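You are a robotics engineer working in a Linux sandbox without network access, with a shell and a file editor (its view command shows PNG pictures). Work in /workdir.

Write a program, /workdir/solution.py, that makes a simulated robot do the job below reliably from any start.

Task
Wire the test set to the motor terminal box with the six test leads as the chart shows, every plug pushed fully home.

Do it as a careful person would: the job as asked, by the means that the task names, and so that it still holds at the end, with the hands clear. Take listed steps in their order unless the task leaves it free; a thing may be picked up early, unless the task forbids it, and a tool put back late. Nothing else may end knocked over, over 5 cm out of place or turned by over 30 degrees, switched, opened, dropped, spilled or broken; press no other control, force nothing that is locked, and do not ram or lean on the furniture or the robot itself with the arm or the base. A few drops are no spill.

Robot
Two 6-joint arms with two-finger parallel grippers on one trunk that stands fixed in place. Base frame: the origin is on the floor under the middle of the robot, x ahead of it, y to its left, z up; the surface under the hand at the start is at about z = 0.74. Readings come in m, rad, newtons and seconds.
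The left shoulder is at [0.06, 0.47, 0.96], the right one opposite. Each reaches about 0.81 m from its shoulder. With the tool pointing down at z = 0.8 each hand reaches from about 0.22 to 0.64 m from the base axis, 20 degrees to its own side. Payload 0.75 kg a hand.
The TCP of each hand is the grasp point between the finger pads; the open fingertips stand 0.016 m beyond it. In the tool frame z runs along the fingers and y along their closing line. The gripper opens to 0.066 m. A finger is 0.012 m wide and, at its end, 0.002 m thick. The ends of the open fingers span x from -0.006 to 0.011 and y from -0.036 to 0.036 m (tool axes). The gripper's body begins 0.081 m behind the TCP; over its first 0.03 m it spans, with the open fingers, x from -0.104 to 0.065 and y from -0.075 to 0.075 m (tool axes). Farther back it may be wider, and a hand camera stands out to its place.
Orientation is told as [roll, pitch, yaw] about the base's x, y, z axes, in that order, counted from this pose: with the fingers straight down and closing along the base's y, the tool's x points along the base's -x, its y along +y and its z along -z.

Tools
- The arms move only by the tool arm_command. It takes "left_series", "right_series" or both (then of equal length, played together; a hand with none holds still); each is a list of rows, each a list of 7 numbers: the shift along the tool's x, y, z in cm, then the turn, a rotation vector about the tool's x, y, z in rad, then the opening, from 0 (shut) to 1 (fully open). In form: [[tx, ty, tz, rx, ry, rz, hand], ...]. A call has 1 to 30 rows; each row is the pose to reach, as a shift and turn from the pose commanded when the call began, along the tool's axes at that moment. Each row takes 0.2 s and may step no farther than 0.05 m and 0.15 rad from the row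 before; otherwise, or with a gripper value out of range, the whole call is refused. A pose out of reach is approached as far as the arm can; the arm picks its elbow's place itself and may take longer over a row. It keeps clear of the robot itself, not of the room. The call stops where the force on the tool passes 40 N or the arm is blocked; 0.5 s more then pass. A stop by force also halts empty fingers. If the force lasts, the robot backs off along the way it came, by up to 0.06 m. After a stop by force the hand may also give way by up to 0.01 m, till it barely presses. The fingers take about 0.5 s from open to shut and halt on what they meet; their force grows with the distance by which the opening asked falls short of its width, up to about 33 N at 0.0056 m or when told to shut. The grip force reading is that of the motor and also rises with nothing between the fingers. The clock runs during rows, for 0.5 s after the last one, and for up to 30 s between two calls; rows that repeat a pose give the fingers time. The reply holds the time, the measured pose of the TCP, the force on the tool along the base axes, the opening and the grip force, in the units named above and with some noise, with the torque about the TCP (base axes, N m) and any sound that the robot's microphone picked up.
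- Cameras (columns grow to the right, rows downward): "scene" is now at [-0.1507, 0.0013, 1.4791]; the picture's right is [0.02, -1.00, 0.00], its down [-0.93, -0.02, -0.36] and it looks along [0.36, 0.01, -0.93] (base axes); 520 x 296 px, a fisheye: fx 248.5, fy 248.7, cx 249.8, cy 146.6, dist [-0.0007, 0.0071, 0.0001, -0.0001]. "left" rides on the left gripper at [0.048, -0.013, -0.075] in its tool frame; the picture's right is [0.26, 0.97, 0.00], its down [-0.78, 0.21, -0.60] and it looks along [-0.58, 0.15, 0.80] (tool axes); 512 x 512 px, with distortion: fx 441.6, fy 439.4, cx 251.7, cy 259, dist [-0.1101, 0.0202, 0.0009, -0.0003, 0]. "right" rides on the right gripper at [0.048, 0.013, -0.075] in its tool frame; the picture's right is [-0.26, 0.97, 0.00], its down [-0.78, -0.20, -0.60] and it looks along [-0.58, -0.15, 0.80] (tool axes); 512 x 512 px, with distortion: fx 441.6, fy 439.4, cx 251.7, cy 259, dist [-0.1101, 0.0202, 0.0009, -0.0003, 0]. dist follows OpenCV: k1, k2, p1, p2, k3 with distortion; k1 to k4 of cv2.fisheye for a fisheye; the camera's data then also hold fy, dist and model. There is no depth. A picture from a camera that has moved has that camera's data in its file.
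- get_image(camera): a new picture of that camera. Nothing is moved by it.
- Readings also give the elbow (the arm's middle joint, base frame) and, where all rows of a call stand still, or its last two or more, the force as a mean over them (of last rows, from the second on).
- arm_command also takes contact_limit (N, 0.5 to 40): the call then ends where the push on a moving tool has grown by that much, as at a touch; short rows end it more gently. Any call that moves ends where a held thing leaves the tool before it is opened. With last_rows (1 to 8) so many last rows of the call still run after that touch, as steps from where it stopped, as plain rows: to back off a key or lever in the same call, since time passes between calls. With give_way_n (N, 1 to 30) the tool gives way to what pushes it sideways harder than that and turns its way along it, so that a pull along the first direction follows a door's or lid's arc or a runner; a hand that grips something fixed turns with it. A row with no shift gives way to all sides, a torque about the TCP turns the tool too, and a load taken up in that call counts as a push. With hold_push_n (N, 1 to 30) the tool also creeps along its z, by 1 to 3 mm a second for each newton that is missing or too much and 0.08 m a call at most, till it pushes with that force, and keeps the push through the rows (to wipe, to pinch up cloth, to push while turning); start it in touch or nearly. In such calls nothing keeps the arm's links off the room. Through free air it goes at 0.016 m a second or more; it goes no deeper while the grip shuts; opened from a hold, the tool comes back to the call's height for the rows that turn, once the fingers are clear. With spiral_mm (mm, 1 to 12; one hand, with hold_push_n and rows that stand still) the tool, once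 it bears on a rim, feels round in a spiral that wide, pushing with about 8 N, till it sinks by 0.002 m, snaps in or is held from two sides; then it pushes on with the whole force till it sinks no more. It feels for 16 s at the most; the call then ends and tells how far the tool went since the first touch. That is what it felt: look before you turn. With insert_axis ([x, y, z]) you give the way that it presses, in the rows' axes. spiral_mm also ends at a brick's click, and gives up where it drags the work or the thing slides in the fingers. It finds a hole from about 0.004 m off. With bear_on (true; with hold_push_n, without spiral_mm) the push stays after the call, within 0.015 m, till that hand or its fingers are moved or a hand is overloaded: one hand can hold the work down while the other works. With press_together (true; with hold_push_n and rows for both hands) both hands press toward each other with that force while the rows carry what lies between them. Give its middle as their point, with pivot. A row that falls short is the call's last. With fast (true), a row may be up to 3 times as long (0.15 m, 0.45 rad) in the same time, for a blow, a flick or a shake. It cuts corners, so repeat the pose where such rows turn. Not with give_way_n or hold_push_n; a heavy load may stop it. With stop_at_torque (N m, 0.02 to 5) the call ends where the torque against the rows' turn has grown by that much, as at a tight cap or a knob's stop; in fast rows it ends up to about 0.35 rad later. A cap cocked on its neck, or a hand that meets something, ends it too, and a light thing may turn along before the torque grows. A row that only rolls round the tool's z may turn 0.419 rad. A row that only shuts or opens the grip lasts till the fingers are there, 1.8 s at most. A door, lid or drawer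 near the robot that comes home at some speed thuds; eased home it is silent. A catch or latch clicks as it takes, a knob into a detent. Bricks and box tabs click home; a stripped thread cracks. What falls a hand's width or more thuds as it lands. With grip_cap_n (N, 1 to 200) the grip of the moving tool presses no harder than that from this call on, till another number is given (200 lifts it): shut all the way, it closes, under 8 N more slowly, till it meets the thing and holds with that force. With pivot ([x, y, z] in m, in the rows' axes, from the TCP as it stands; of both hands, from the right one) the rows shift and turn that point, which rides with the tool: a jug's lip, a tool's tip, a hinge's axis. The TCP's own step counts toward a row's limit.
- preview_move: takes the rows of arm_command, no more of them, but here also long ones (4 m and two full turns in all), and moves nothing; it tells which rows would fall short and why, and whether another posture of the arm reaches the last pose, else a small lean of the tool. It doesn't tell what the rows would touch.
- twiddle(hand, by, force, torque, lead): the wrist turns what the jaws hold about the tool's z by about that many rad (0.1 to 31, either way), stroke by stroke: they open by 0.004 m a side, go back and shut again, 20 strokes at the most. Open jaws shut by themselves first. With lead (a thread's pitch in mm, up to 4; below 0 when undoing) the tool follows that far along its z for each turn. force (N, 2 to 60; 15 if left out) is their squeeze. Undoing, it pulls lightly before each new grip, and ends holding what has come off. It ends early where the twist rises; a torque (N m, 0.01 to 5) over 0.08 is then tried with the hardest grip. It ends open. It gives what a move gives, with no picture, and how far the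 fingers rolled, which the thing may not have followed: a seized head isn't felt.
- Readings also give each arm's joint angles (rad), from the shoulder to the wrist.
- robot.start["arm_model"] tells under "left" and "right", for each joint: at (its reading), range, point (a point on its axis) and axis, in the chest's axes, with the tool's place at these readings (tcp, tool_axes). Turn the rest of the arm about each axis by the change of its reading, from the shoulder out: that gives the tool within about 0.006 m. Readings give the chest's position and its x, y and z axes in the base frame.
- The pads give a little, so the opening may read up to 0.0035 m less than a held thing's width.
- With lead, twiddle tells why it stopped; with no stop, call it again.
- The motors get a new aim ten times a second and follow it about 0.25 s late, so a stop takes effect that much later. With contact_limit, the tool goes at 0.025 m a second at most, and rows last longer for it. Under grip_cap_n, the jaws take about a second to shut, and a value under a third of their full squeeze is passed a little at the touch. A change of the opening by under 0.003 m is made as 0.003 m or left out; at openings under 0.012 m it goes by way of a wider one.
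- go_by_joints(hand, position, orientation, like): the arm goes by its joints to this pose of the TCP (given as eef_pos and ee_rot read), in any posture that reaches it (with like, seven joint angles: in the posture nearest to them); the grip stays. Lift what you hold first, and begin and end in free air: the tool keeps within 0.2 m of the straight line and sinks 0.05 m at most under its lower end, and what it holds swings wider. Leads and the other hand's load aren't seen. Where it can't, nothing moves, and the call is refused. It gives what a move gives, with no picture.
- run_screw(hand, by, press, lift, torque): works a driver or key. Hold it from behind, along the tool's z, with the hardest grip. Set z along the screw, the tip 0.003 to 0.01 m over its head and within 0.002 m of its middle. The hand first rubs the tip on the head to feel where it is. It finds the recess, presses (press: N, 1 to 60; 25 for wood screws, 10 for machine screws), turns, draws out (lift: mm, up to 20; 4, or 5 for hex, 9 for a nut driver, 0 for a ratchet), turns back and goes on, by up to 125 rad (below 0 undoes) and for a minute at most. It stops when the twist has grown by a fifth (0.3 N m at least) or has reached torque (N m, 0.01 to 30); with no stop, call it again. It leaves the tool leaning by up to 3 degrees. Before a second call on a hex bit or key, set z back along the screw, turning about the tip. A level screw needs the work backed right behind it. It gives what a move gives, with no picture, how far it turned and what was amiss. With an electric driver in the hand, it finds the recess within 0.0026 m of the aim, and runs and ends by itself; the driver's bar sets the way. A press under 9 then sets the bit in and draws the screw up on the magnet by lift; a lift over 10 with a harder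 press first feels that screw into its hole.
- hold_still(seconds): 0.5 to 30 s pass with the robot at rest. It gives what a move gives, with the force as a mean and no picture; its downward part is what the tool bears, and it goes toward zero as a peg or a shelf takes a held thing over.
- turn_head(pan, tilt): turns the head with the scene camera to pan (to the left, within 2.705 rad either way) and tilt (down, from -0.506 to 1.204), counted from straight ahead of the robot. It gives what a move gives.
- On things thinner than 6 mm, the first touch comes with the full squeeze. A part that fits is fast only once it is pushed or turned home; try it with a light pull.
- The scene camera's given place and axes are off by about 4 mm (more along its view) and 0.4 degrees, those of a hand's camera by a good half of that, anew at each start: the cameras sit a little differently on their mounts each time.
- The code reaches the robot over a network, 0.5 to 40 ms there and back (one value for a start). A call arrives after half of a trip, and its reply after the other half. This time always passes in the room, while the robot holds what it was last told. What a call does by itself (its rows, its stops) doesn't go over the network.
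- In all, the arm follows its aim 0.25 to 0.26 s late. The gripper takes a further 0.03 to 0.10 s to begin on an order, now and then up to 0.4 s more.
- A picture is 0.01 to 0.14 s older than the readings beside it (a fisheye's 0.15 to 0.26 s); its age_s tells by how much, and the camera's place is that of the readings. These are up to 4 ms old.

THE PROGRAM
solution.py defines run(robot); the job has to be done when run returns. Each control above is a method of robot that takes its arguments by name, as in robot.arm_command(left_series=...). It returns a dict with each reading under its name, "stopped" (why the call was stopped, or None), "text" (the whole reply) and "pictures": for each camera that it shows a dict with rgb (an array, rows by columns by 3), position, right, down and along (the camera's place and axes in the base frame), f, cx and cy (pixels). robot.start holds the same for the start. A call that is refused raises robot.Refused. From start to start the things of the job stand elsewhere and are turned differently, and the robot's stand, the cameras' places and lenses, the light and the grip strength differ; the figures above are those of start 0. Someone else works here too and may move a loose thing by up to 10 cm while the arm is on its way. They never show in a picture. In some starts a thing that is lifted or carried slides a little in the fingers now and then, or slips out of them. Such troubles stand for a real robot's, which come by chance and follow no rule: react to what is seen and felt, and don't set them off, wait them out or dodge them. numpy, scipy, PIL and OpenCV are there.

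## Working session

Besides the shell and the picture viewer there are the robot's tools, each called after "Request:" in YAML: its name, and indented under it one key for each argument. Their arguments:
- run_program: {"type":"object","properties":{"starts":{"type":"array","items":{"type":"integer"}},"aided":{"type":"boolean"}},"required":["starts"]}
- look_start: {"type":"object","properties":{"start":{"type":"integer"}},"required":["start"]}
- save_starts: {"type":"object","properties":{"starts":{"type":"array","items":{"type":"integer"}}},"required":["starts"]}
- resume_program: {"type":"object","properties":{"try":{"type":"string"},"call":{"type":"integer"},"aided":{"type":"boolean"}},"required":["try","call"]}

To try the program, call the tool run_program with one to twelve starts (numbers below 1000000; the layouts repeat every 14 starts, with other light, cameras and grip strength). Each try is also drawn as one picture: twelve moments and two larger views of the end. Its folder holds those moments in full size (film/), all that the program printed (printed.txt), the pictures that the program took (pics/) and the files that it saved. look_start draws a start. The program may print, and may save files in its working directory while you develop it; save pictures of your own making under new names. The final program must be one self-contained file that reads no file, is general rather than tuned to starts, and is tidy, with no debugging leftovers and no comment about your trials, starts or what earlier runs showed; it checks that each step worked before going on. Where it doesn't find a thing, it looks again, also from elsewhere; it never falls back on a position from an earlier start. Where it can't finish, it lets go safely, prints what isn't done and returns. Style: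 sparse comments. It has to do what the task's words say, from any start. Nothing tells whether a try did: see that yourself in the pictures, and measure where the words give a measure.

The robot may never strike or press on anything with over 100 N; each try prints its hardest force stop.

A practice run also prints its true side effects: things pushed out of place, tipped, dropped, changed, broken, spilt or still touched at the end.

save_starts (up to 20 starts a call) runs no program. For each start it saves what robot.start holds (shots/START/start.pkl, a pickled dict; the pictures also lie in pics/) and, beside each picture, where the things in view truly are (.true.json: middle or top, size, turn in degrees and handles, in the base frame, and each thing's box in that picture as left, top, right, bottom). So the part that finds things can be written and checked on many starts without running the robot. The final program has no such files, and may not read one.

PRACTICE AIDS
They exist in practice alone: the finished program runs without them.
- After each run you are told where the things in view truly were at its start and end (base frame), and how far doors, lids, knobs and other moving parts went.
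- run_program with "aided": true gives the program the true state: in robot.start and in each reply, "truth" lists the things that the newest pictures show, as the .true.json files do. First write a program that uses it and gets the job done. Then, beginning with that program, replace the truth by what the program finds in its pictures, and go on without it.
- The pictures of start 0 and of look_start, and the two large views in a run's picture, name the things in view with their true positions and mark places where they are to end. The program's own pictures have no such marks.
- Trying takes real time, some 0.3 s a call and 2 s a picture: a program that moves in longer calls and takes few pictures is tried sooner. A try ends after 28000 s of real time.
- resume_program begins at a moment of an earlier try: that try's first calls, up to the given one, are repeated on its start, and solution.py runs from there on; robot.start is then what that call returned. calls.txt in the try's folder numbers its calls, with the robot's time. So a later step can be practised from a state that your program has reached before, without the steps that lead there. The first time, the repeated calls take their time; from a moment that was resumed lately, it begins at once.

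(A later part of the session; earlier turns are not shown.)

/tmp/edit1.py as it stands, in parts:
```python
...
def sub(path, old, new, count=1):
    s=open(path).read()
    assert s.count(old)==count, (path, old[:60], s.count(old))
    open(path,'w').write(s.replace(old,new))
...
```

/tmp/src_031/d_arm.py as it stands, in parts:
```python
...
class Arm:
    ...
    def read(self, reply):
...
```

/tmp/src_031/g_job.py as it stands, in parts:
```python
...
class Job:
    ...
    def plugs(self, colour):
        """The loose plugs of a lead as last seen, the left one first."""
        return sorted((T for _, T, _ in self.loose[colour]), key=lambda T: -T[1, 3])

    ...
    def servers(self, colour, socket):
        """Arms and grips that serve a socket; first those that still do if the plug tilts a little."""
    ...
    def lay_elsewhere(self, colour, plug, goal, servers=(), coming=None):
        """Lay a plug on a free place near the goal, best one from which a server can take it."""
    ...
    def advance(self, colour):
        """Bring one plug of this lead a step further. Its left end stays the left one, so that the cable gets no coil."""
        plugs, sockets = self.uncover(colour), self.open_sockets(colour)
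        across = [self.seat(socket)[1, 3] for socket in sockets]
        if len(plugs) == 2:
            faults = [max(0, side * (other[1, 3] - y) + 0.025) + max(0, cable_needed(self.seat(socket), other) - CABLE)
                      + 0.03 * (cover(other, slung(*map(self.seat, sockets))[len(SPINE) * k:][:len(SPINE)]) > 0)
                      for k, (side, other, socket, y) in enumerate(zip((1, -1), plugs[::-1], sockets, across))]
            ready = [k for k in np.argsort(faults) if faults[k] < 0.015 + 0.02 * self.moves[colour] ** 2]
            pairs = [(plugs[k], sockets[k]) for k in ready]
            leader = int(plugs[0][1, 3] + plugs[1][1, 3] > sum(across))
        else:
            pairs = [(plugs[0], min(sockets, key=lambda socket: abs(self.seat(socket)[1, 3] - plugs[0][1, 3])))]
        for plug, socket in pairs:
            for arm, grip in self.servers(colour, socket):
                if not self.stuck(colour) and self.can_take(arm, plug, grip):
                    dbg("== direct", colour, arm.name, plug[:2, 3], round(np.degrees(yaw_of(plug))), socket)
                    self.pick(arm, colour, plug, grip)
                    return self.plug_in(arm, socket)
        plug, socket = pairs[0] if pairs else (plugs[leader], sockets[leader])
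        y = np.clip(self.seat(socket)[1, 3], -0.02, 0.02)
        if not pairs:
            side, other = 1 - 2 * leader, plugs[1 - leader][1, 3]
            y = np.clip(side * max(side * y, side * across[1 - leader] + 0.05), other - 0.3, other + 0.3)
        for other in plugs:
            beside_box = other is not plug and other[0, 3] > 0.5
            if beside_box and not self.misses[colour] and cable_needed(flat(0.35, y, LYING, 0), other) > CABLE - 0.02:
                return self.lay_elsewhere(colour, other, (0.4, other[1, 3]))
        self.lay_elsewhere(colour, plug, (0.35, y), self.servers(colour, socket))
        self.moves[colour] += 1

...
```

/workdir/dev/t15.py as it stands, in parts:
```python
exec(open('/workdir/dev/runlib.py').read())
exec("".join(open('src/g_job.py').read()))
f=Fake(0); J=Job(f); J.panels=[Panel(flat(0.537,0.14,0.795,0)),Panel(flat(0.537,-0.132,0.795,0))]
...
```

```bash
cd /workdir; cat src/a_head.py src/d_arm.py
```

```text
"""Wire the test set to the motor terminal box as the hook-up chart shows."""
import contextlib
import copy
import functools
import itertools

import cv2
import numpy as np
from scipy import ndimage as ndi
from scipy.optimize import least_squares, linear_sum_assignment
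from scipy.spatial.transform import Rotation

TABLE = 0.74
SIDE = {"left": 1, "right": -1}
JAW = 0.066

# Panel frame: origin mid socket row, x into the box, y to the left, z up.
SOCKET_STEP, SOCKET_HEIGHT, RING = 0.038, 0.055, 0.010
FACE_HALF, FACE_TOP, FACE_BOTTOM = 0.119, 0.064, 0.049
BOX_HALF, BOX_HEIGHT, BOX_DEPTH = 0.125, 0.125, 0.125

# Plug frame: origin mid body, x towards the pin, z up.
BODY_HALF, BODY_RADIUS, PIN_END, PIN_RADIUS, BOOT_END = 0.016, 0.0064, 0.033, 0.0017, -0.0285
HOME = PIN_END - BODY_HALF

rad = np.radians


class Setback(Exception):
    """A step did not work out; the job may try it another way."""


class Snag(Setback):
    """The hand was held back, or has caught a cable."""


class Impasse(Setback):
    """Trying again at once would not help."""


# ---------------------------------------------------------------- geometry

def pose(position=(0, 0, 0), rotation=None):
    T = np.eye(4)
    T[:3, 3] = position
    if rotation is not None:
        T[:3, :3] = rotation
    return T


def tidy(T):
    return pose(T[:3, 3], Rotation.from_matrix(T[:3, :3]).as_matrix())


def inv(T):
    return pose(-T[:3, :3].T @ T[:3, 3], T[:3, :3].T)


def apply(T, points):
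    return np.asarray(points, float) @ T[:3, :3].T + T[:3, 3]


def turn(vector):
    return cv2.Rodrigues(np.array(vector, float))[0]


def turn_of(R):
    return Rotation.from_matrix(R[:3, :3]).as_rotvec()


def nudge(x):
    return pose(x[:3], turn(x[3:6]))


def gap(A, B):
    """Shift and turn from pose A to pose B, in the outer axes."""
    return np.r_[B[:3, 3] - A[:3, 3], turn_of(B[:3, :3] @ A[:3, :3].T)]


def blend(A, B, share):
    d = gap(A, B) * share
    return pose(A[:3, 3] + d[:3], turn(d[3:]) @ A[:3, :3])


def shifted(T, shift):
    return pose(T[:3, 3] + shift, T[:3, :3])


def flat(x, y, z, yaw):
    return pose((x, y, z), turn((0, 0, yaw)))


def yaw_of(T):
    return np.arctan2(T[1, 0], T[0, 0])


def wrap(angle):
    return (angle + np.pi) % (2 * np.pi) - np.pi


DOWN = np.diag([-1.0, 1.0, -1.0])


def tool_axes(lean, yaw=0.0, roll=0.0):
    """Fingers down, then leaning so that they point ahead, then rolled and yawed."""
    return turn((0, 0, yaw)) @ turn((roll, 0, 0)) @ turn((0, -lean, 0)) @ DOWN


# ---------------------------------------------------------------- pictures

class View:
    """A picture with its lens and the camera's pose."""

    def __init__(self, data):
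        self.rgb = np.asarray(data["rgb"])[..., :3].astype(np.float32)
        axes = np.array([data["right"], data["down"], data["along"]], float).T
        self.told = pose(data["position"], Rotation.from_matrix(axes).as_matrix())
        self.pose = self.told
        self.K = np.array([[data["f"], 0, data["cx"]], [0, data.get("fy", data["f"]), data["cy"]], [0, 0, 1.0]])
        self.dist = np.array(data.get("dist", np.zeros(5)), float)
        self.fisheye = data.get("model") == "fisheye"
        self.free = np.ones(self.rgb.shape[:2], np.float32)

    def lens(self, X):
        depth = np.maximum(X[..., 2], 1e-3)
        x, y, k = X[..., 0] / depth, X[..., 1] / depth, self.dist
        r2 = x * x + y * y
        if self.fisheye:
            r = np.sqrt(r2) + 1e-9
            t = np.arctan(r)
            g = t * np.polyval([k[3], k[2], k[1], k[0], 1], t * t) / r
            u, v = x * g, y * g
        else:
            g = np.polyval([k[4], k[1], k[0], 1], np.minimum(r2, 2))
            u = x * g + 2 * k[2] * x * y + k[3] * np.minimum(r2 + 2 * x * x, 6)
            v = y * g + 2 * k[3] * x * y + k[2] * np.minimum(r2 + 2 * y * y, 6)
        return np.stack([u * self.K[0, 0] + self.K[0, 2], v * self.K[1, 1] + self.K[1, 2]], -1)

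    def pixels(self, points):
        return self.lens(apply(inv(self.pose), points))

    def rays(self, uv):
        n = cv2.undistortPointsIter(np.asarray(uv, float).reshape(-1, 1, 2), self.K, self.dist, None, None, (3, 20, 1e-6))
        return np.c_[n.reshape(-1, 2), np.ones(len(n))]


def sample(image, uv):
    uv = np.clip(uv, -1e4, 1e4).astype(np.float32)
    if uv.ndim == 2:
        return sample(image, uv[None])[0]
    return cv2.remap(image, uv[..., 0], uv[..., 1], cv2.INTER_LINEAR)


def blur(image, sigma):
    return cv2.GaussianBlur(image, (0, 0), sigma)


def correlate(image, template, mask=None):
    score = cv2.matchTemplate(image, template, cv2.TM_CCOEFF_NORMED, mask=mask)
    score[~np.isfinite(score) | (np.abs(score) > 1.01)] = 0
    return score


def peak_offset(before, at, after):
    return np.clip(0.5 * (before - after) / np.minimum(before - 2 * at + after, -1e-9), -1, 1)


def peak(score):
    """Column, row and height of the highest value, to a fraction of a cell."""
    r, c = np.unravel_index(score.argmax(), score.shape)
    dc = peak_offset(*score[r, c - 1:c + 2]) if 0 < c < score.shape[1] - 1 else 0
    dr = peak_offset(*score[r - 1:r + 2, c]) if 0 < r < score.shape[0] - 1 else 0
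    return c + dc, r + dr, score[r, c]


# ---------------------------------------------------------------- arms

class Arm:
    """One arm. Poses given to it are true ones: it allows for its joints' offsets, droop and friction."""

    JOINTS = [0, 1, 3, 4, 5, 6]
    FRICTION = np.array([0.0065, 0.013, 0.008, 0.002, 0.002, 0.003])
    STIFFNESS = np.array([90.0, 200.0, 240.0, 70.0, 110.0, 50.0])

    def __init__(self, robot, name):
        self.robot, self.name, self.side = robot, name, SIDE[name]
        start = robot.start
        model, chest = start["arm_model"][name], pose(start["chest position"], np.array(start["chest axes"]).T)
        self.zero = np.array(model["at"])[self.JOINTS]
        self.limits = np.array(model["range"])[self.JOINTS]
        self.points = apply(chest, model["point"])[self.JOINTS]
        self.axes = np.array(model["axis"])[self.JOINTS] @ chest[:3, :3].T
        self.axes /= np.linalg.norm(self.axes, axis=1, keepdims=True)
        self.home = chest @ pose(model["tcp"], Rotation.from_matrix(np.array(model["tool_axes"]).T).as_matrix())
        self.offset = np.zeros(6)
        self.offsets = []
        self.trim = np.zeros((2, 6))
        self.snapped = False
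        self.read(start)
        self.told_mount = self.mount = inv(self.reading) @ View(start["pictures"][name]).told
        self.grip = min(1.0, self.opening / JAW)
        self.resync()

    def forward(self, q):
        """Tool pose, Jacobian and joint positions."""
        T, axes, points = np.eye(4), [], []
        for axis, point, angle in zip(self.axes, self.points, q - self.zero):
            axes.append(T[:3, :3] @ axis)
            points.append(T[:3, :3] @ point + T[:3, 3])
            R = turn(axis * angle)
            T = T @ pose(point - R @ point, R)
        T, axes, points = T @ self.home, np.array(axes), np.array(points)
        return T, np.vstack([np.cross(axes, T[:3, 3] - points).T, axes.T]), points

    def inverse(self, T, q):
        q = np.array(q, float)
        for _ in range(40):
            now, J, _ = self.forward(q)
            miss = gap(now, T)
            if np.abs(miss).max() < 2e-6:
                break
            step = np.linalg.solve(J.T @ J + 1e-6 * np.eye(6), J.T @ miss)
            q += step / max(1, np.abs(step).max() / 0.3)
        return q, np.abs(miss).max() < 1e-3

    def posture(self, T, elbow=0.6):
        """Joint angles for a tool pose, if it is within easy reach and clear of the wrist's dead point."""
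        wrist = apply(T @ inv(self.home), self.points[4]) - self.points[1]
        longest = np.linalg.norm(np.diff(self.points[[1, 2, 4]], axis=0), axis=1).sum()
        if np.linalg.norm(wrist) > longest:
            return None
        swing = -self.side * np.arctan2(wrist[1], wrist[0])
        heading = self.side * np.arctan2(-T[0, 1], T[1, 1])
        for roll in (0, 2 * np.pi):
            twist = wrap(swing + heading)
            q, solved = self.inverse(T, (swing, 0.3, 1.6, 0, 1.0, twist - roll * np.sign(twist)))
            inside = (q > self.limits[:, 0] + 0.08).all() and (q < self.limits[:, 1] - 0.08).all()
            if solved and inside and q[2] > elbow and abs(q[3]) < 1.6 and q[4] > 0.22:
                return q
        return None

    def drawn_in(self, tool):
        """This pose, moved towards the shoulder as far as it takes to be within easy reach."""
        way = (self.points[1] - tool[:3, 3]) * (1, 1, 0)
        poses = (shifted(tool, way / np.linalg.norm(way) * distance) for distance in np.arange(0, 0.11, 0.02))
        return next((T for T in poses if self.posture(T, 0.5) is not None), tool)

    def droop(self, q):
        """How far the aim must lead each joint to bear the arm's weight."""
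        T, _, points = self.forward(q)
        out = np.cross(self.axes[0] * np.sign(self.axes[0, 2]), turn(self.axes[0] * (q[0] - self.zero[0])) @ self.axes[1]) * -1
        elbow, wrist, tool = ((p - points[1]) @ out for p in (points[2], points[4], T[:3, 3]))
        return np.array([0, -0.012 * elbow - 0.028 * wrist - 0.008 * tool, -0.022 * (wrist - elbow) - 0.006 * (tool - elbow), 0, 0, 0])

    def read(self, reply):
        name = self.name
        self.reading = pose(reply[name + "_eef_pos"], Rotation.from_euler("xyz", reply[name + "_ee_rot"]).as_matrix() @ DOWN)
        joints = np.array(reply[name + "_joint angles"])[self.JOINTS]
        self.q, solved = self.inverse(self.reading, joints)
        if not solved or np.abs(self.q - joints).max() > 0.05:
            self.q = joints
        self.opening = reply[name + "_opening"]
        self.force = np.array(reply.get(name + "_mean force", reply[name + "_ft_force"]))

    def resync(self):
        self.aim = self.forward(self.q + self.droop(self.q))[0]

    @property
    def tool(self):
        return self.forward(self.q + self.offset)[0]

    def distance_from(self, tool):
        return np.linalg.norm(self.tool[:3, 3] - tool[:3, 3])

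    def look(self):
        reply = self.robot.get_image(camera=self.name)
        self.listen(reply)
        view = View(reply["pictures"][self.name])
        self.reading = view.told @ inv(self.told_mount)
        q, solved = self.inverse(self.reading, self.q)
        if solved and np.abs(q - self.q).max() < 0.05:
            self.q = q
        view.pose = self.tool @ self.mount
        hide_fingers(view, self.mount, self.opening)
        dbg_view(self, view)
        return view

    def correct(self, view, camera):
        """Take a camera pose that was measured in a picture as the true one."""
        view.pose = camera
        for _ in range(3):
            T, J, _ = self.forward(self.q + self.offset)
            J = J * np.r_[1, 1, 1, 0.1, 0.1, 0.1][:, None]
            miss = gap(T, camera @ inv(self.mount)) * np.r_[1, 1, 1, 0.1, 0.1, 0.1]
            self.offset += np.linalg.solve(J.T @ J + 1e-6 * np.eye(6), J.T @ miss - 1e-6 * self.offset)
        if not self.offsets or np.abs(self.q - self.offsets[-1][0]).max() > 0.25:
            self.offsets.append((self.q, self.offset.copy()))

    def expect(self, tool):
        """Take the joint offsets that were measured in postures like this pose's."""
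        q = self.posture(tool, 0.35)
        if self.offsets and q is not None:
            postures, offsets = map(np.array, zip(*self.offsets))
            weights = np.exp(-(((postures - q) * (1, 1, 1, 0.5, 0.5, 0.3)) ** 2).sum(1) / 0.18) + 0.01
            self.offset = weights @ offsets / weights.sum()

    def send(self, aims, grip=None):
        """Play commanded poses as rows; tells whether the arm was stopped or fell short."""
        self.grip = self.grip if grip is None else grip
        for first in range(0, len(aims), 30):
            batch = [inv(self.aim) @ T for T in aims[first:first + 30]]
            rows = [[*(100 * T[:3, 3]).tolist(), *turn_of(T).tolist(), float(self.grip)] for T in batch]
            try:
                reply = self.robot.arm_command(**{self.name + "_series": rows})
            except self.robot.Refused as refusal:
                raise Setback(f"a move was refused: {refusal}")
            self.aim = tidy(self.aim @ batch[-1])
            self.read(reply)
            self.listen(reply)
            dbg_move(self, reply)
            if reply["stopped"] or "out of reach" in reply["text"]:
                self.resync()
                return True
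        return False

    def listen(self, reply):
        self.snapped |= any(line.startswith("heard") and "snap" in line for line in reply["text"].splitlines())

    def lead(self, q, way):
        """The aim's lead on each joint that just slides it the given way (-1, 0 or 1)."""
        edges = self.droop(q) + self.trim + np.outer((-1, 1), self.FRICTION)
        return edges.mean(0) + way * (edges[1] - edges[0]) / 2

    def route(self, goals, step=0.04):
        """True joint angles along straight lines through these tool poses, or None."""
        path = [self.q + self.offset]
        for goal in goals:
            first, last = path[-1], self.posture(goal, 0.35)
            start = self.forward(first)[0]
            if last is None:
                last, solved = self.inverse(goal, first)
                if not solved or np.abs(last - first).max() > 0.8:
                    return None
            count = int(max(np.linalg.norm(goal[:3, 3] - start[:3, 3]) / step, np.abs(last - first).max() / 0.15)) + 1
            for share in np.arange(1, count + 1) / count:
                seed = first + share * (last - first)
                q, solved = self.inverse(pose(blend(start, goal, share)[:3, 3], self.forward(seed)[0][:3, :3]), seed)
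                path.append(q if solved and np.abs(q - seed).max() < 0.8 else seed)
        return path

    def move(self, *goals, grip=None, step=0.04, rest=2, learn=True, wary=False):
        """A wary move goes in short strides and ends as soon as the hand falls behind, before the arm is much strained."""
        path = self.route(goals, min(step, 0.015) if wary else step)
        if path is None:
            raise Setback(f"the {self.name} hand cannot reach {goals[-1][:3, 3].round(2)}")
        joints = np.array(path) - self.offset
        aims = [self.forward(q + self.lead(q, np.clip((q - before) / 0.002, -1, 1)))[0] for before, q in zip(joints, joints[1:])]
        ends = [*range(0, len(aims), 2 if wary else len(aims)), len(aims)]
        for first, last in zip(ends, ends[1:]):
            stopped = self.send(self.spaced(aims[first:last]) + aims[-1:] * rest * (last == len(aims)), grip)
            dbg("stride", wary, round(1e3 * self.distance_from(self.forward(path[last])[0])))
            if stopped or wary and self.distance_from(self.forward(path[last])[0]) > 0.028:
                raise Snag(f"the {self.name} hand met something")
        if learn:
            self.learn_friction(joints[-2], joints[-1])

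    def creep(self, goal, push=(0, 0, 0), learn=True):
        """A short, exact step that also bears on something with the given force at the pads."""
        q, solved = self.inverse(goal, self.q + self.offset)
        if not solved:
            raise Setback(f"the {self.name} hand cannot reach {goal[:3, 3].round(2)}")
        before, q = self.q, q - self.offset
        strain = self.forward(q)[1].T @ np.r_[push, np.cross(goal[:3, :3] @ PAD, push)] / self.STIFFNESS
        aim = self.forward(q + self.lead(q, np.clip((q - before) / 0.001, -1, 1)) + strain)[0]
        stopped = self.send(self.spaced([blend(self.aim, aim, 0.5), aim]) + [aim] * 2)
        dbg("creep", (q - before) * 1e3, (q - self.q) * 1e3)
        if learn and not stopped:
            self.learn_friction(before, q, 0.6)
        return stopped

    def spaced(self, aims):
        rows = [self.aim]
        for T in aims:
            d, first = gap(rows[-1], T), rows[-1]
            count = int(max(np.linalg.norm(d[:3]) / 0.048, np.linalg.norm(d[3:]) / 0.14)) + 1
            rows += [blend(first, T, (k + 1) / count) for k in range(count)]
        return rows[1:]

    def learn_friction(self, before, wanted, gain=0.5):
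        slid = wanted - before
        for j in np.flatnonzero((np.abs(slid) > 0.001) & (np.abs(wanted - self.q).max() < 0.05)):
            change = gain * np.clip(wanted[j] - self.q[j], -0.01, 0.01)
            self.trim[:, j] += 0.3 * change
            self.trim[int(slid[j] > 0), j] += 0.7 * change
        self.trim = self.trim.clip(-0.04, 0.04)

    def set_grip(self, width, rest=2):
        self.send([self.aim] * rest, min(1.0, width / JAW))

    def aimed_at(self, target, distance, lean, yaw, through=(0, 0, 0.016)):
        """The tool pose that shows the target at this distance, in line with a point of the tool."""
        eye = self.mount[:3, 3]
        ray = (through - eye) / np.linalg.norm(through - eye)
        R = tool_axes(lean, yaw)
        return pose(target - R @ (eye + distance * ray), R)
```

```bash
cd /workdir; grep -h "==\|!!" runs/031_start200/log.txt | head -70; echo ------; grep -h "==\|!!" runs/031_start217/log.txt | head -70; cat src/f_room.py
```

```text
[22] == chart {'red': [(0, 0), (1, 1)], 'yellow': [(0, 1), (1, 0)], 'blue': [(0, 2), (1, 3)], 'green': [(0, 3), (1, 2)], 'white': [(0, 4), (1, 5)], 'black': [(0, 5), (1, 4)]}
[41] == direct black left [0.424 0.044] 30 (0, 5)
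[101] == seated black (0, 5) False 0.015
[116] == seated black (0, 5) True 0.01683
[121] == direct black right [ 0.46  -0.016] 31 (1, 4)
[169] == seated black (1, 4) True 0.0176
[186] == lay yellow right [ 0.364 -0.044] 36 to [0.33 0.11] 20 0.2247
[230] == direct yellow right [ 0.404 -0.098] 8 (1, 0)
[278] == seated yellow (1, 0) True 0.01715
[285] == direct yellow left [0.3287 0.1146] 23 (0, 1)
[335] == seated yellow (0, 1) True 0.01772
[344] == check yellow (1, 0) [17.1]
[350] == direct red left [0.44  0.192] -37 (1, 1)
[398] == seated red (1, 1) True 0.01667
[403] == direct red left [0.482 0.248] -8 (0, 0)
[456] == seated red (0, 0) True 0.01668
[467] == check red (0, 0) [16.  16.2 16. ]
[471] == check yellow (1, 0) [17.1]
[477] == lay green right [ 0.363 -0.188] 29 to [0.41  0.034] 20 0.2927
[516] == direct green right [ 0.399 -0.246] -37 (1, 2)
[565] == seated green (1, 2) True 0.01762
[570] == direct green left [0.4135 0.0361] 14 (0, 3)
[621] == seated green (0, 3) True 0.01735
[632] == check red (0, 0) [15.9 16.1 16. ]
[636] == check yellow (1, 0) [17.1]
[640] == lay white left [0.585 0.436] -33 to [0.41  0.451] 0 0.09317
[677] == lay white left [0.5487 0.3839] -30 to [0.45   0.1669] -20 1.386
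[719] == direct white left [0.4207 0.4519] 14 (0, 4)
[775] == seated white (0, 4) True 0.01598
[796] == lay white left [0.436 0.172] -8 to [ 0.35  -0.035] -40 0.3561
[811] !! setback the white plug is no longer seen in the fingers
[833] == lay white left [0.4796 0.1588] -9 to [ 0.35  -0.035] -40 0.3733
[848] !! setback the left hand met something
[920] !! setback a white plug was not found
[929] == check red (0, 0) [15.8 16.  15.7]
[933] == check yellow (1, 0) [17.]
[947] == lay white left [0.422 0.162] -15 to [0.37  0.282] 20 0.75
[966] !! setback the left hand met something
[984] == lay white left [0.4382 0.1781] -8 to [0.35   0.2681] 40 0.7074
[1022] == lay blue left [0.504 0.491] 7 to [0.41  0.521] 0 0.1506
[1056] == lay blue left [0.497  0.4472] 16 to [0.45   0.2382] 20 0.7023
[1094] == direct blue left [0.413  0.5212] 51 (0, 2)
[1145] == seated blue (0, 2) True 0.01695
[1150] == direct blue left [0.4492 0.2387] 8 (1, 3)
[1203] == seated blue (1, 3) True 0.01734
[1212] == check red (0, 0) [15.7 15.9 15.7]
[1214] == check yellow (0, 1) [17.]
[1216] == check blue (0, 2) [16.6]
[1218] == check green (0, 3) [16.4]
[1224] == check white (0, 4) [16.1 16.2 16.2]
[1226] == check black (0, 5) [16.3]
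[1228] == check yellow (1, 0) [17.1]
[1230] == check red (1, 1) [17.1]
[1232] == check green (1, 2) [17.3]
[1236] == check blue (1, 3) [17.4]
[1238] == check black (1, 4) [17.2]
[1238] == home 11
[1248] == check red (0, 0) [15.8 16.  15.7]
[1252] == check yellow (1, 0) [17.]
[1272] == lay white left [0.352 0.056] 172 to [ 0.35 -0.05] -40 0.3994
[1311] == direct white right [ 0.3511 -0.0513] -46 (1, 5)
[1364] == seated white (1, 5) True 0.01733
[1375] == check red (0, 0) [15.7 15.9 15.8]
[1377] == check yellow (0, 1) [17.]
[1379] == check blue (0, 2) [16.5]
[1381] == check green (0, 3) [16.4]
[1387] == check white (0, 4) [16.  16.2 16.2]
[1389] == check black (0, 5) [16.3]
[1391] == check yellow (1, 0) [17.]
[1393] == check red (1, 1) [17.]
------
[22] == chart {'red': [(0, 0), (1, 1)], 'yellow': [(0, 1), (1, 0)], 'blue': [(0, 2), (1, 3)], 'green': [(0, 3), (1, 2)], 'white': [(0, 4), (1, 5)], 'black': [(0, 5), (1, 4)]}
[44] == lay white left [0.478 0.185] -29 to [0.41 0.17] 0 0.1354
[76] == direct red left [0.461 0.046] 30 (0, 0)
[126] == seated red (0, 0) True 0.01742
[131] == direct red right [ 0.497 -0.014] 5 (1, 1)
[179] == seated red (1, 1) True 0.01793
[188] == check red (0, 0) [17.1]
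[196] == lay yellow right [ 0.409 -0.228] -22 to [ 0.33  -0.228] -20 0.1636
[227] == direct black right [ 0.406 -0.076] 15 (0, 5)
[274] == seated black (0, 5) True 0.01721
[279] == direct black right [ 0.42  -0.142] -8 (1, 4)
[336] == seated black (1, 4) False 0.01426
[349] == seated black (1, 4) True 0.0172
[358] == check red (0, 0) [17.2]
[369] == lay white left [0.51  0.245] -29 to [0.41  0.215] 0 0.15
[404] == lay white left [0.4153 0.1728] -30 to [ 0.35 -0.02] -20 0.164
[442] == direct white left [0.4253 0.2008] 7 (0, 4)
[488] == seated white (0, 4) True 0.01674
[493] == direct white right [ 0.3516 -0.0235] -22 (1, 5)
[550] == seated white (1, 5) True 0.0189
[559] == check red (0, 0) [17.1]
[569] == check white (1, 5) [16.  16.1 15.9]
[573] == lay yellow right [ 0.3363 -0.2343] -39 to [0.33   0.0117] 20 0.2069
[610] == direct yellow right [ 0.3803 -0.2883] -31 (1, 0)
[661] == seated yellow (1, 0) True 0.01822
[666] == direct yellow left [0.3287 0.0137] 37 (0, 1)
[719] == seated yellow (0, 1) True 0.016
[726] == check red (0, 0) [17.1]
[736] == check white (1, 5) [15.8 15.8 15.9]
[742] == lay blue left [0.557 0.351] 17 to [0.45  0.381] 0 0.3132
[775] == lay blue left [0.5727 0.2882] 0 to [0.35   0.1122] 40 0.9695
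[815] == direct blue left [0.4527 0.3782] 45 (0, 2)
[864] == seated blue (0, 2) True 0.01728
[871] == lay blue left [0.3607 0.105 ] 7 to [ 0.33  -0.035] -40 0.4082
[904] == direct blue right [ 0.3263 -0.0303] -43 (1, 3)
[968] == seated blue (1, 3) True 0.01685
[977] == check red (0, 0) [17.2]
[987] == check white (1, 5) [15.9 15.9 15.9]
[991] == lay green right [ 0.565 -0.495] -15 to [ 0.41 -0.51] -20 0.2668
[1027] == lay green right [ 0.581 -0.427] -8 to [ 0.35   -0.2246] 20 0.9586
[1068] == lay green right [ 0.3522 -0.2247] 22 to [ 0.35   -0.2696] 20 1.099
[1101] == lay green right [ 0.3526 -0.27  ] 21 to [ 0.35   -0.2246] 20 0.9643
[1135] == direct green right [ 0.4226 -0.5096] -37 (1, 2)
[1188] == seated green (1, 2) True 0.0178
[1193] == direct green right [ 0.3496 -0.2276] -53 (0, 3)
[1247] == seated green (0, 3) True 0.01569
[1255] == check red (0, 0) [17.1]
[1261] == check yellow (0, 1) [16.  16.1 16.1]
[1263] == check blue (0, 2) [17.1]
[1269] == check green (0, 3) [16.1 15.8 15.9]
[1275] == check white (0, 4) [14.5 16.5 16.8]
[1277] == check black (0, 5) [17.4]
[1281] == check yellow (1, 0) [17.3]
[1283] == check red (1, 1) [17.4]
[1285] == check green (1, 2) [17.4]
[1291] == check blue (1, 3) [15.9 15.9 16. ]
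[1293] == check black (1, 4) [17.6]
[1299] == check white (1, 5) [15.9 15.8 16. ]
[1299] == home 12
[1302] == time 2305 {'arm_command': 1793, 'turn_head': 1, 'get_image': 262}
# ---------------------------------------------------------------- clearances and grips

def block(*spans):
    return np.array(list(itertools.product(*(np.linspace(a, b, int(abs(b - a) / 0.018) + 2) for a, b in spans))))


PALM = np.array([[(-0.018, 0.018), (-0.077, 0.077), (-0.09, -0.066)],
                 [(-0.104, -0.05), (-0.025, 0.025), (-0.125, -0.083)],
                 [(0.036, 0.065), (-0.03, 0.03), (-0.095, -0.062)],
                 [(-0.03, 0.03), (-0.04, 0.04), (-0.22, -0.1)]])
HAND = np.vstack([block(*spans) for spans in PALM])
SPINE = np.c_[np.linspace(BOOT_END, BODY_HALF, 6), np.zeros((6, 2))]
CABLE = 0.39
PAD = np.array([0.0017, 0, 0.012])
NARROW, SHUT = 0.024, 0.0005
BEAM_FRONT, BEAM_TOP = 0.192, 0.842


@functools.lru_cache(64)
def finger_points(opening):
    return np.vstack([finger_corners(side, opening, -0.03) for side in (1, -1)]
                     + [block((-0.024, 0.03), (side * opening / 2, side * (opening / 2 + 0.024)), (-0.04, -0.064)) for side in (1, -1)])


def box_distance(boxes, points):
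    least = np.inf
    for box in boxes:
        inside = apply(inv(box), points) - (BOX_DEPTH / 2, 0, BOX_HEIGHT / 2 - SOCKET_HEIGHT)
        beyond = np.abs(inside) - (BOX_DEPTH / 2, BOX_HALF, BOX_HEIGHT / 2)
        distance = np.linalg.norm(beyond.clip(0), axis=1) + beyond.max(1).clip(max=0)
        least = min(least, distance.min(), BOX_DEPTH / 2 + 0.05 - inside[:, 0].max())
    return least


def hand_distance(tool, opening, points):
    local = apply(inv(tool), points)
    x, y, up = local[:, 0], np.abs(local[:, 1]), 0.0165 - local[:, 2]
    fingers = np.max([x - 0.0069 - 0.195 * up, 0.93 * (-x - 0.0036 - 0.39 * up), 0.91 * (y - opening / 2 - 0.0012 - 0.46 * up), -up, up - 0.085], 0)
    return min(fingers.min(), (np.abs(local[:, None] - PALM.mean(2)) - np.ptp(PALM, axis=2) / 2).max(2).min())


def grip_on_bench(lean, along=0.0, backwards=False, roll=0.0):
    """The tool in the frame of a lying plug, with the lower fingertip on the bench."""
    R = tool_axes(lean, np.pi * backwards, roll)
    tips = np.vstack([finger_corners(side, NARROW)[:4] for side in (1, -1)])
    height = -(tips @ R.T)[:, 2].min() - BODY_RADIUS
    pad = R @ PAD
    return pose((along - pad[0], -pad[1] + (height + pad[2]) * R[1, 2] / R[2, 2], height), R)


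def by_tail(grip):
    return apply(grip, PAD)[0] < -BODY_HALF


def level(T):
    return flat(*T[:3, 3], yaw_of(T))


def upright(grip):
    """A tool pose in a plug's frame, rolled about the pin till the fingers close level."""
    return tidy(nudge([0, 0, 0, -np.arctan2(grip[2, 1], grip[1, 1]), 0, 0]) @ grip)


def backed(tool, distance):
    return tool @ pose((0, 0, -distance))


def lifted(tool, height, back=0.0):
    """At least this high, and so much nearer to the robot."""
    return shifted(tool, (-back, 0, max(0, height - tool[2, 3])))


def cable_needed(plug, other):
    ends = [apply(T, [(BOOT_END, 0, 0), (BOOT_END - 0.025, 0, 0)]) for T in (plug, other)]
    return 0.05 + np.linalg.norm(ends[0][1] - ends[1][1])


def hairpin(plug, other):
    """How sharply the cable has to turn round behind this plug, from 0 to 4."""
    way = apply(inv(plug), apply(other, SPINE[0])) - SPINE[0]
    return (1 + way[0] / np.linalg.norm(way)) ** 2 * np.clip((cable_needed(plug, other) - 0.2) / 0.15, 0, 1)


def slung(first, second):
    """Points along a lead that is plugged in at these two places."""
    ends = [apply(T, SPINE[0]) for T in (first, second)]
    half, angle = (ends[1] - ends[0]) / 2, np.linspace(0, np.pi, 40)[:, None]
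    depth = np.sqrt(max(2 * (CABLE / np.pi) ** 2 - half @ half, 0))
    return np.vstack([apply(first, SPINE), apply(second, SPINE), ends[0] + half * (1 - np.cos(angle)) - first[:3, 0] * depth * np.sin(angle)])


def cover(plug, lead):
    """Above 0 where a plugged-in lead would be in the way of taking this plug."""
    room = np.where(np.arange(len(lead)) < 2 * len(SPINE), 0.042, 0.022)
    return max(0, (1 - np.linalg.norm(lead[:, :2] - plug[:2, 3], axis=1) / room).max())


def clutter_map(view, boxes, centre, size):
    """A function that tells how much lies on the bench around given places (1 where unseen)."""
    image, valid, grid = bench_map(view, boxes, centre, size)
    levels = (image * 60 + 128).clip(0, 255).astype(np.uint8)
    odd = np.abs(levels.astype(np.float32) - cv2.medianBlur(levels, 31)).max(2) / 60
    clutter = blur(np.where(valid, ((odd - 0.1) / 0.15).clip(0, 1), 0.3).astype(np.float32), 2)
    return lambda points: sample(clutter - 0.3, (points[:, 1::-1] - grid[0, 0, 1::-1]) / 0.001) + 0.3
```

```bash
cd /workdir; cat > /tmp/e40.py <<'EOF'
exec(open('/tmp/edit1.py').read())
sub('src/g_job.py', '''            ready = [k for k in np.argsort(faults) if faults[k] < 0.015 + 0.02 * self.moves[colour] ** 2]
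            pairs = [(plugs[k], sockets[k]) for k in ready]
            leader = int(plugs[0][1, 3] + plugs[1][1, 3] > sum(across))
''', '''            ready = [k for k in np.argsort(faults) if faults[k] < 0.015 + 0.02 * self.moves[colour] ** 2]
            pairs = [(plugs[k], sockets[k]) for k in ready]
            leader = int(plugs[0][1, 3] + plugs[1][1, 3] > sum(across))
            side, behind = 1 - 2 * leader, 1 - leader
            if min(faults) > 0.015 and plugs[0][1, 3] - plugs[1][1, 3] > 0.23 and not self.misses[colour]:
                self.moves[colour] = 0
                return self.lay_elsewhere(colour, plugs[behind], (0.38, plugs[leader][1, 3] - side * 0.1), self.servers(colour, sockets[behind]))
''')
sub('src/g_job.py', '''            side, other = 1 - 2 * leader, plugs[1 - leader][1, 3]
            y = np.clip(side * max(side * y, side * across[1 - leader] + 0.05), other - 0.3, other + 0.3)
''', '''            y = np.clip(side * max(side * y, side * across[behind] + 0.05), plugs[behind][1, 3] - 0.3, plugs[behind][1, 3] + 0.3)
''')
EOF
python /tmp/e40.py; python dev/build.py dev; time python dev/dry.py 2>&1 | tail -40
```

```text
2011 lines
0 mid 0.00 sim 929s cpu 13s: red yel BLA BLA whi whi RED RED yel YEL YEL whi WHI WHI gre gre GRE GRE blu blu BLU BLU <== home 12>
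1 mid -0.00 sim 924s cpu 15s: whi bla RED RED yel BLA BLA yel YEL YEL whi WHI WHI gre gre GRE GRE blu blu blu BLU BLU <== home 12>
2 mid -0.00 sim 968s cpu 18s: whi whi RED RED yel BLA BLA yel YEL YEL whi WHI WHI blu blu BLU blu BLU gre gre gre gre GRE GRE <== home 12>
3 mid -0.05 sim 915s cpu 13s: bla RED red RED yel BLA BLA whi WHI WHI yel YEL YEL blu blu BLU BLU gre gre gre GRE GRE <== home 12>
4 mid -0.10 sim 931s cpu 23s: YEL yel YEL gre gre BLA BLA GRE GRE red RED RED whi whi whi whi WHI WHI blu blu blu BLU BLU <== home 12>
5 mid 0.00 sim 800s cpu 11s: RED RED yel BLA BLA yel whi WHI WHI yel YEL YEL blu BLU BLU gre GRE GRE <== home 12>
6 mid 0.00 sim 831s cpu 13s: red BLA BLA RED red RED whi WHI WHI yel YEL YEL gre gre GRE GRE blu BLU BLU <== home 12>
7 mid -0.05 sim 922s cpu 16s: whi RED RED yel BLA BLA yel YEL YEL whi whi WHI WHI blu blu BLU BLU gre gre GRE gre GRE <== home 12>
8 mid -0.05 sim 769s cpu 12s: bla RED RED BLA BLA WHI WHI yel YEL YEL blu BLU BLU gre GRE GRE <!! setback the green plug sits askew in the fingers> GRE <== home 12>
9 mid -0.09 sim 901s cpu 13s: yel whi whi RED RED yel gre BLA BLA yel YEL YEL gre whi WHI WHI gre GRE GRE blu BLU BLU <== home 12>
10 mid 0.05 sim 1000s cpu 19s: red yel BLA BLA whi RED RED whi yel YEL YEL whi WHI WHI gre gre GRE GRE blu blu blu blu BLU BLU <== home 12>
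11 mid 0.00 sim 892s cpu 15s: whi RED RED yel YEL YEL BLA BLA blu BLU BLU whi whi WHI WHI gre gre gre gre GRE GRE <== home 12>
12 mid 0.00 sim 862s cpu 16s: BLA BLA whi RED RED whi WHI WHI yel YEL YEL blu blu BLU BLU gre gre gre GRE GRE <== home 12>
13 mid 0.11 sim 861s cpu 13s: yel gre BLA BLA whi gre GRE GRE whi yel YEL YEL whi RED RED whi WHI WHI blu BLU BLU <== home 12>
real	1m59.848s
user	3m50.206s
sys	0m0.124s
```

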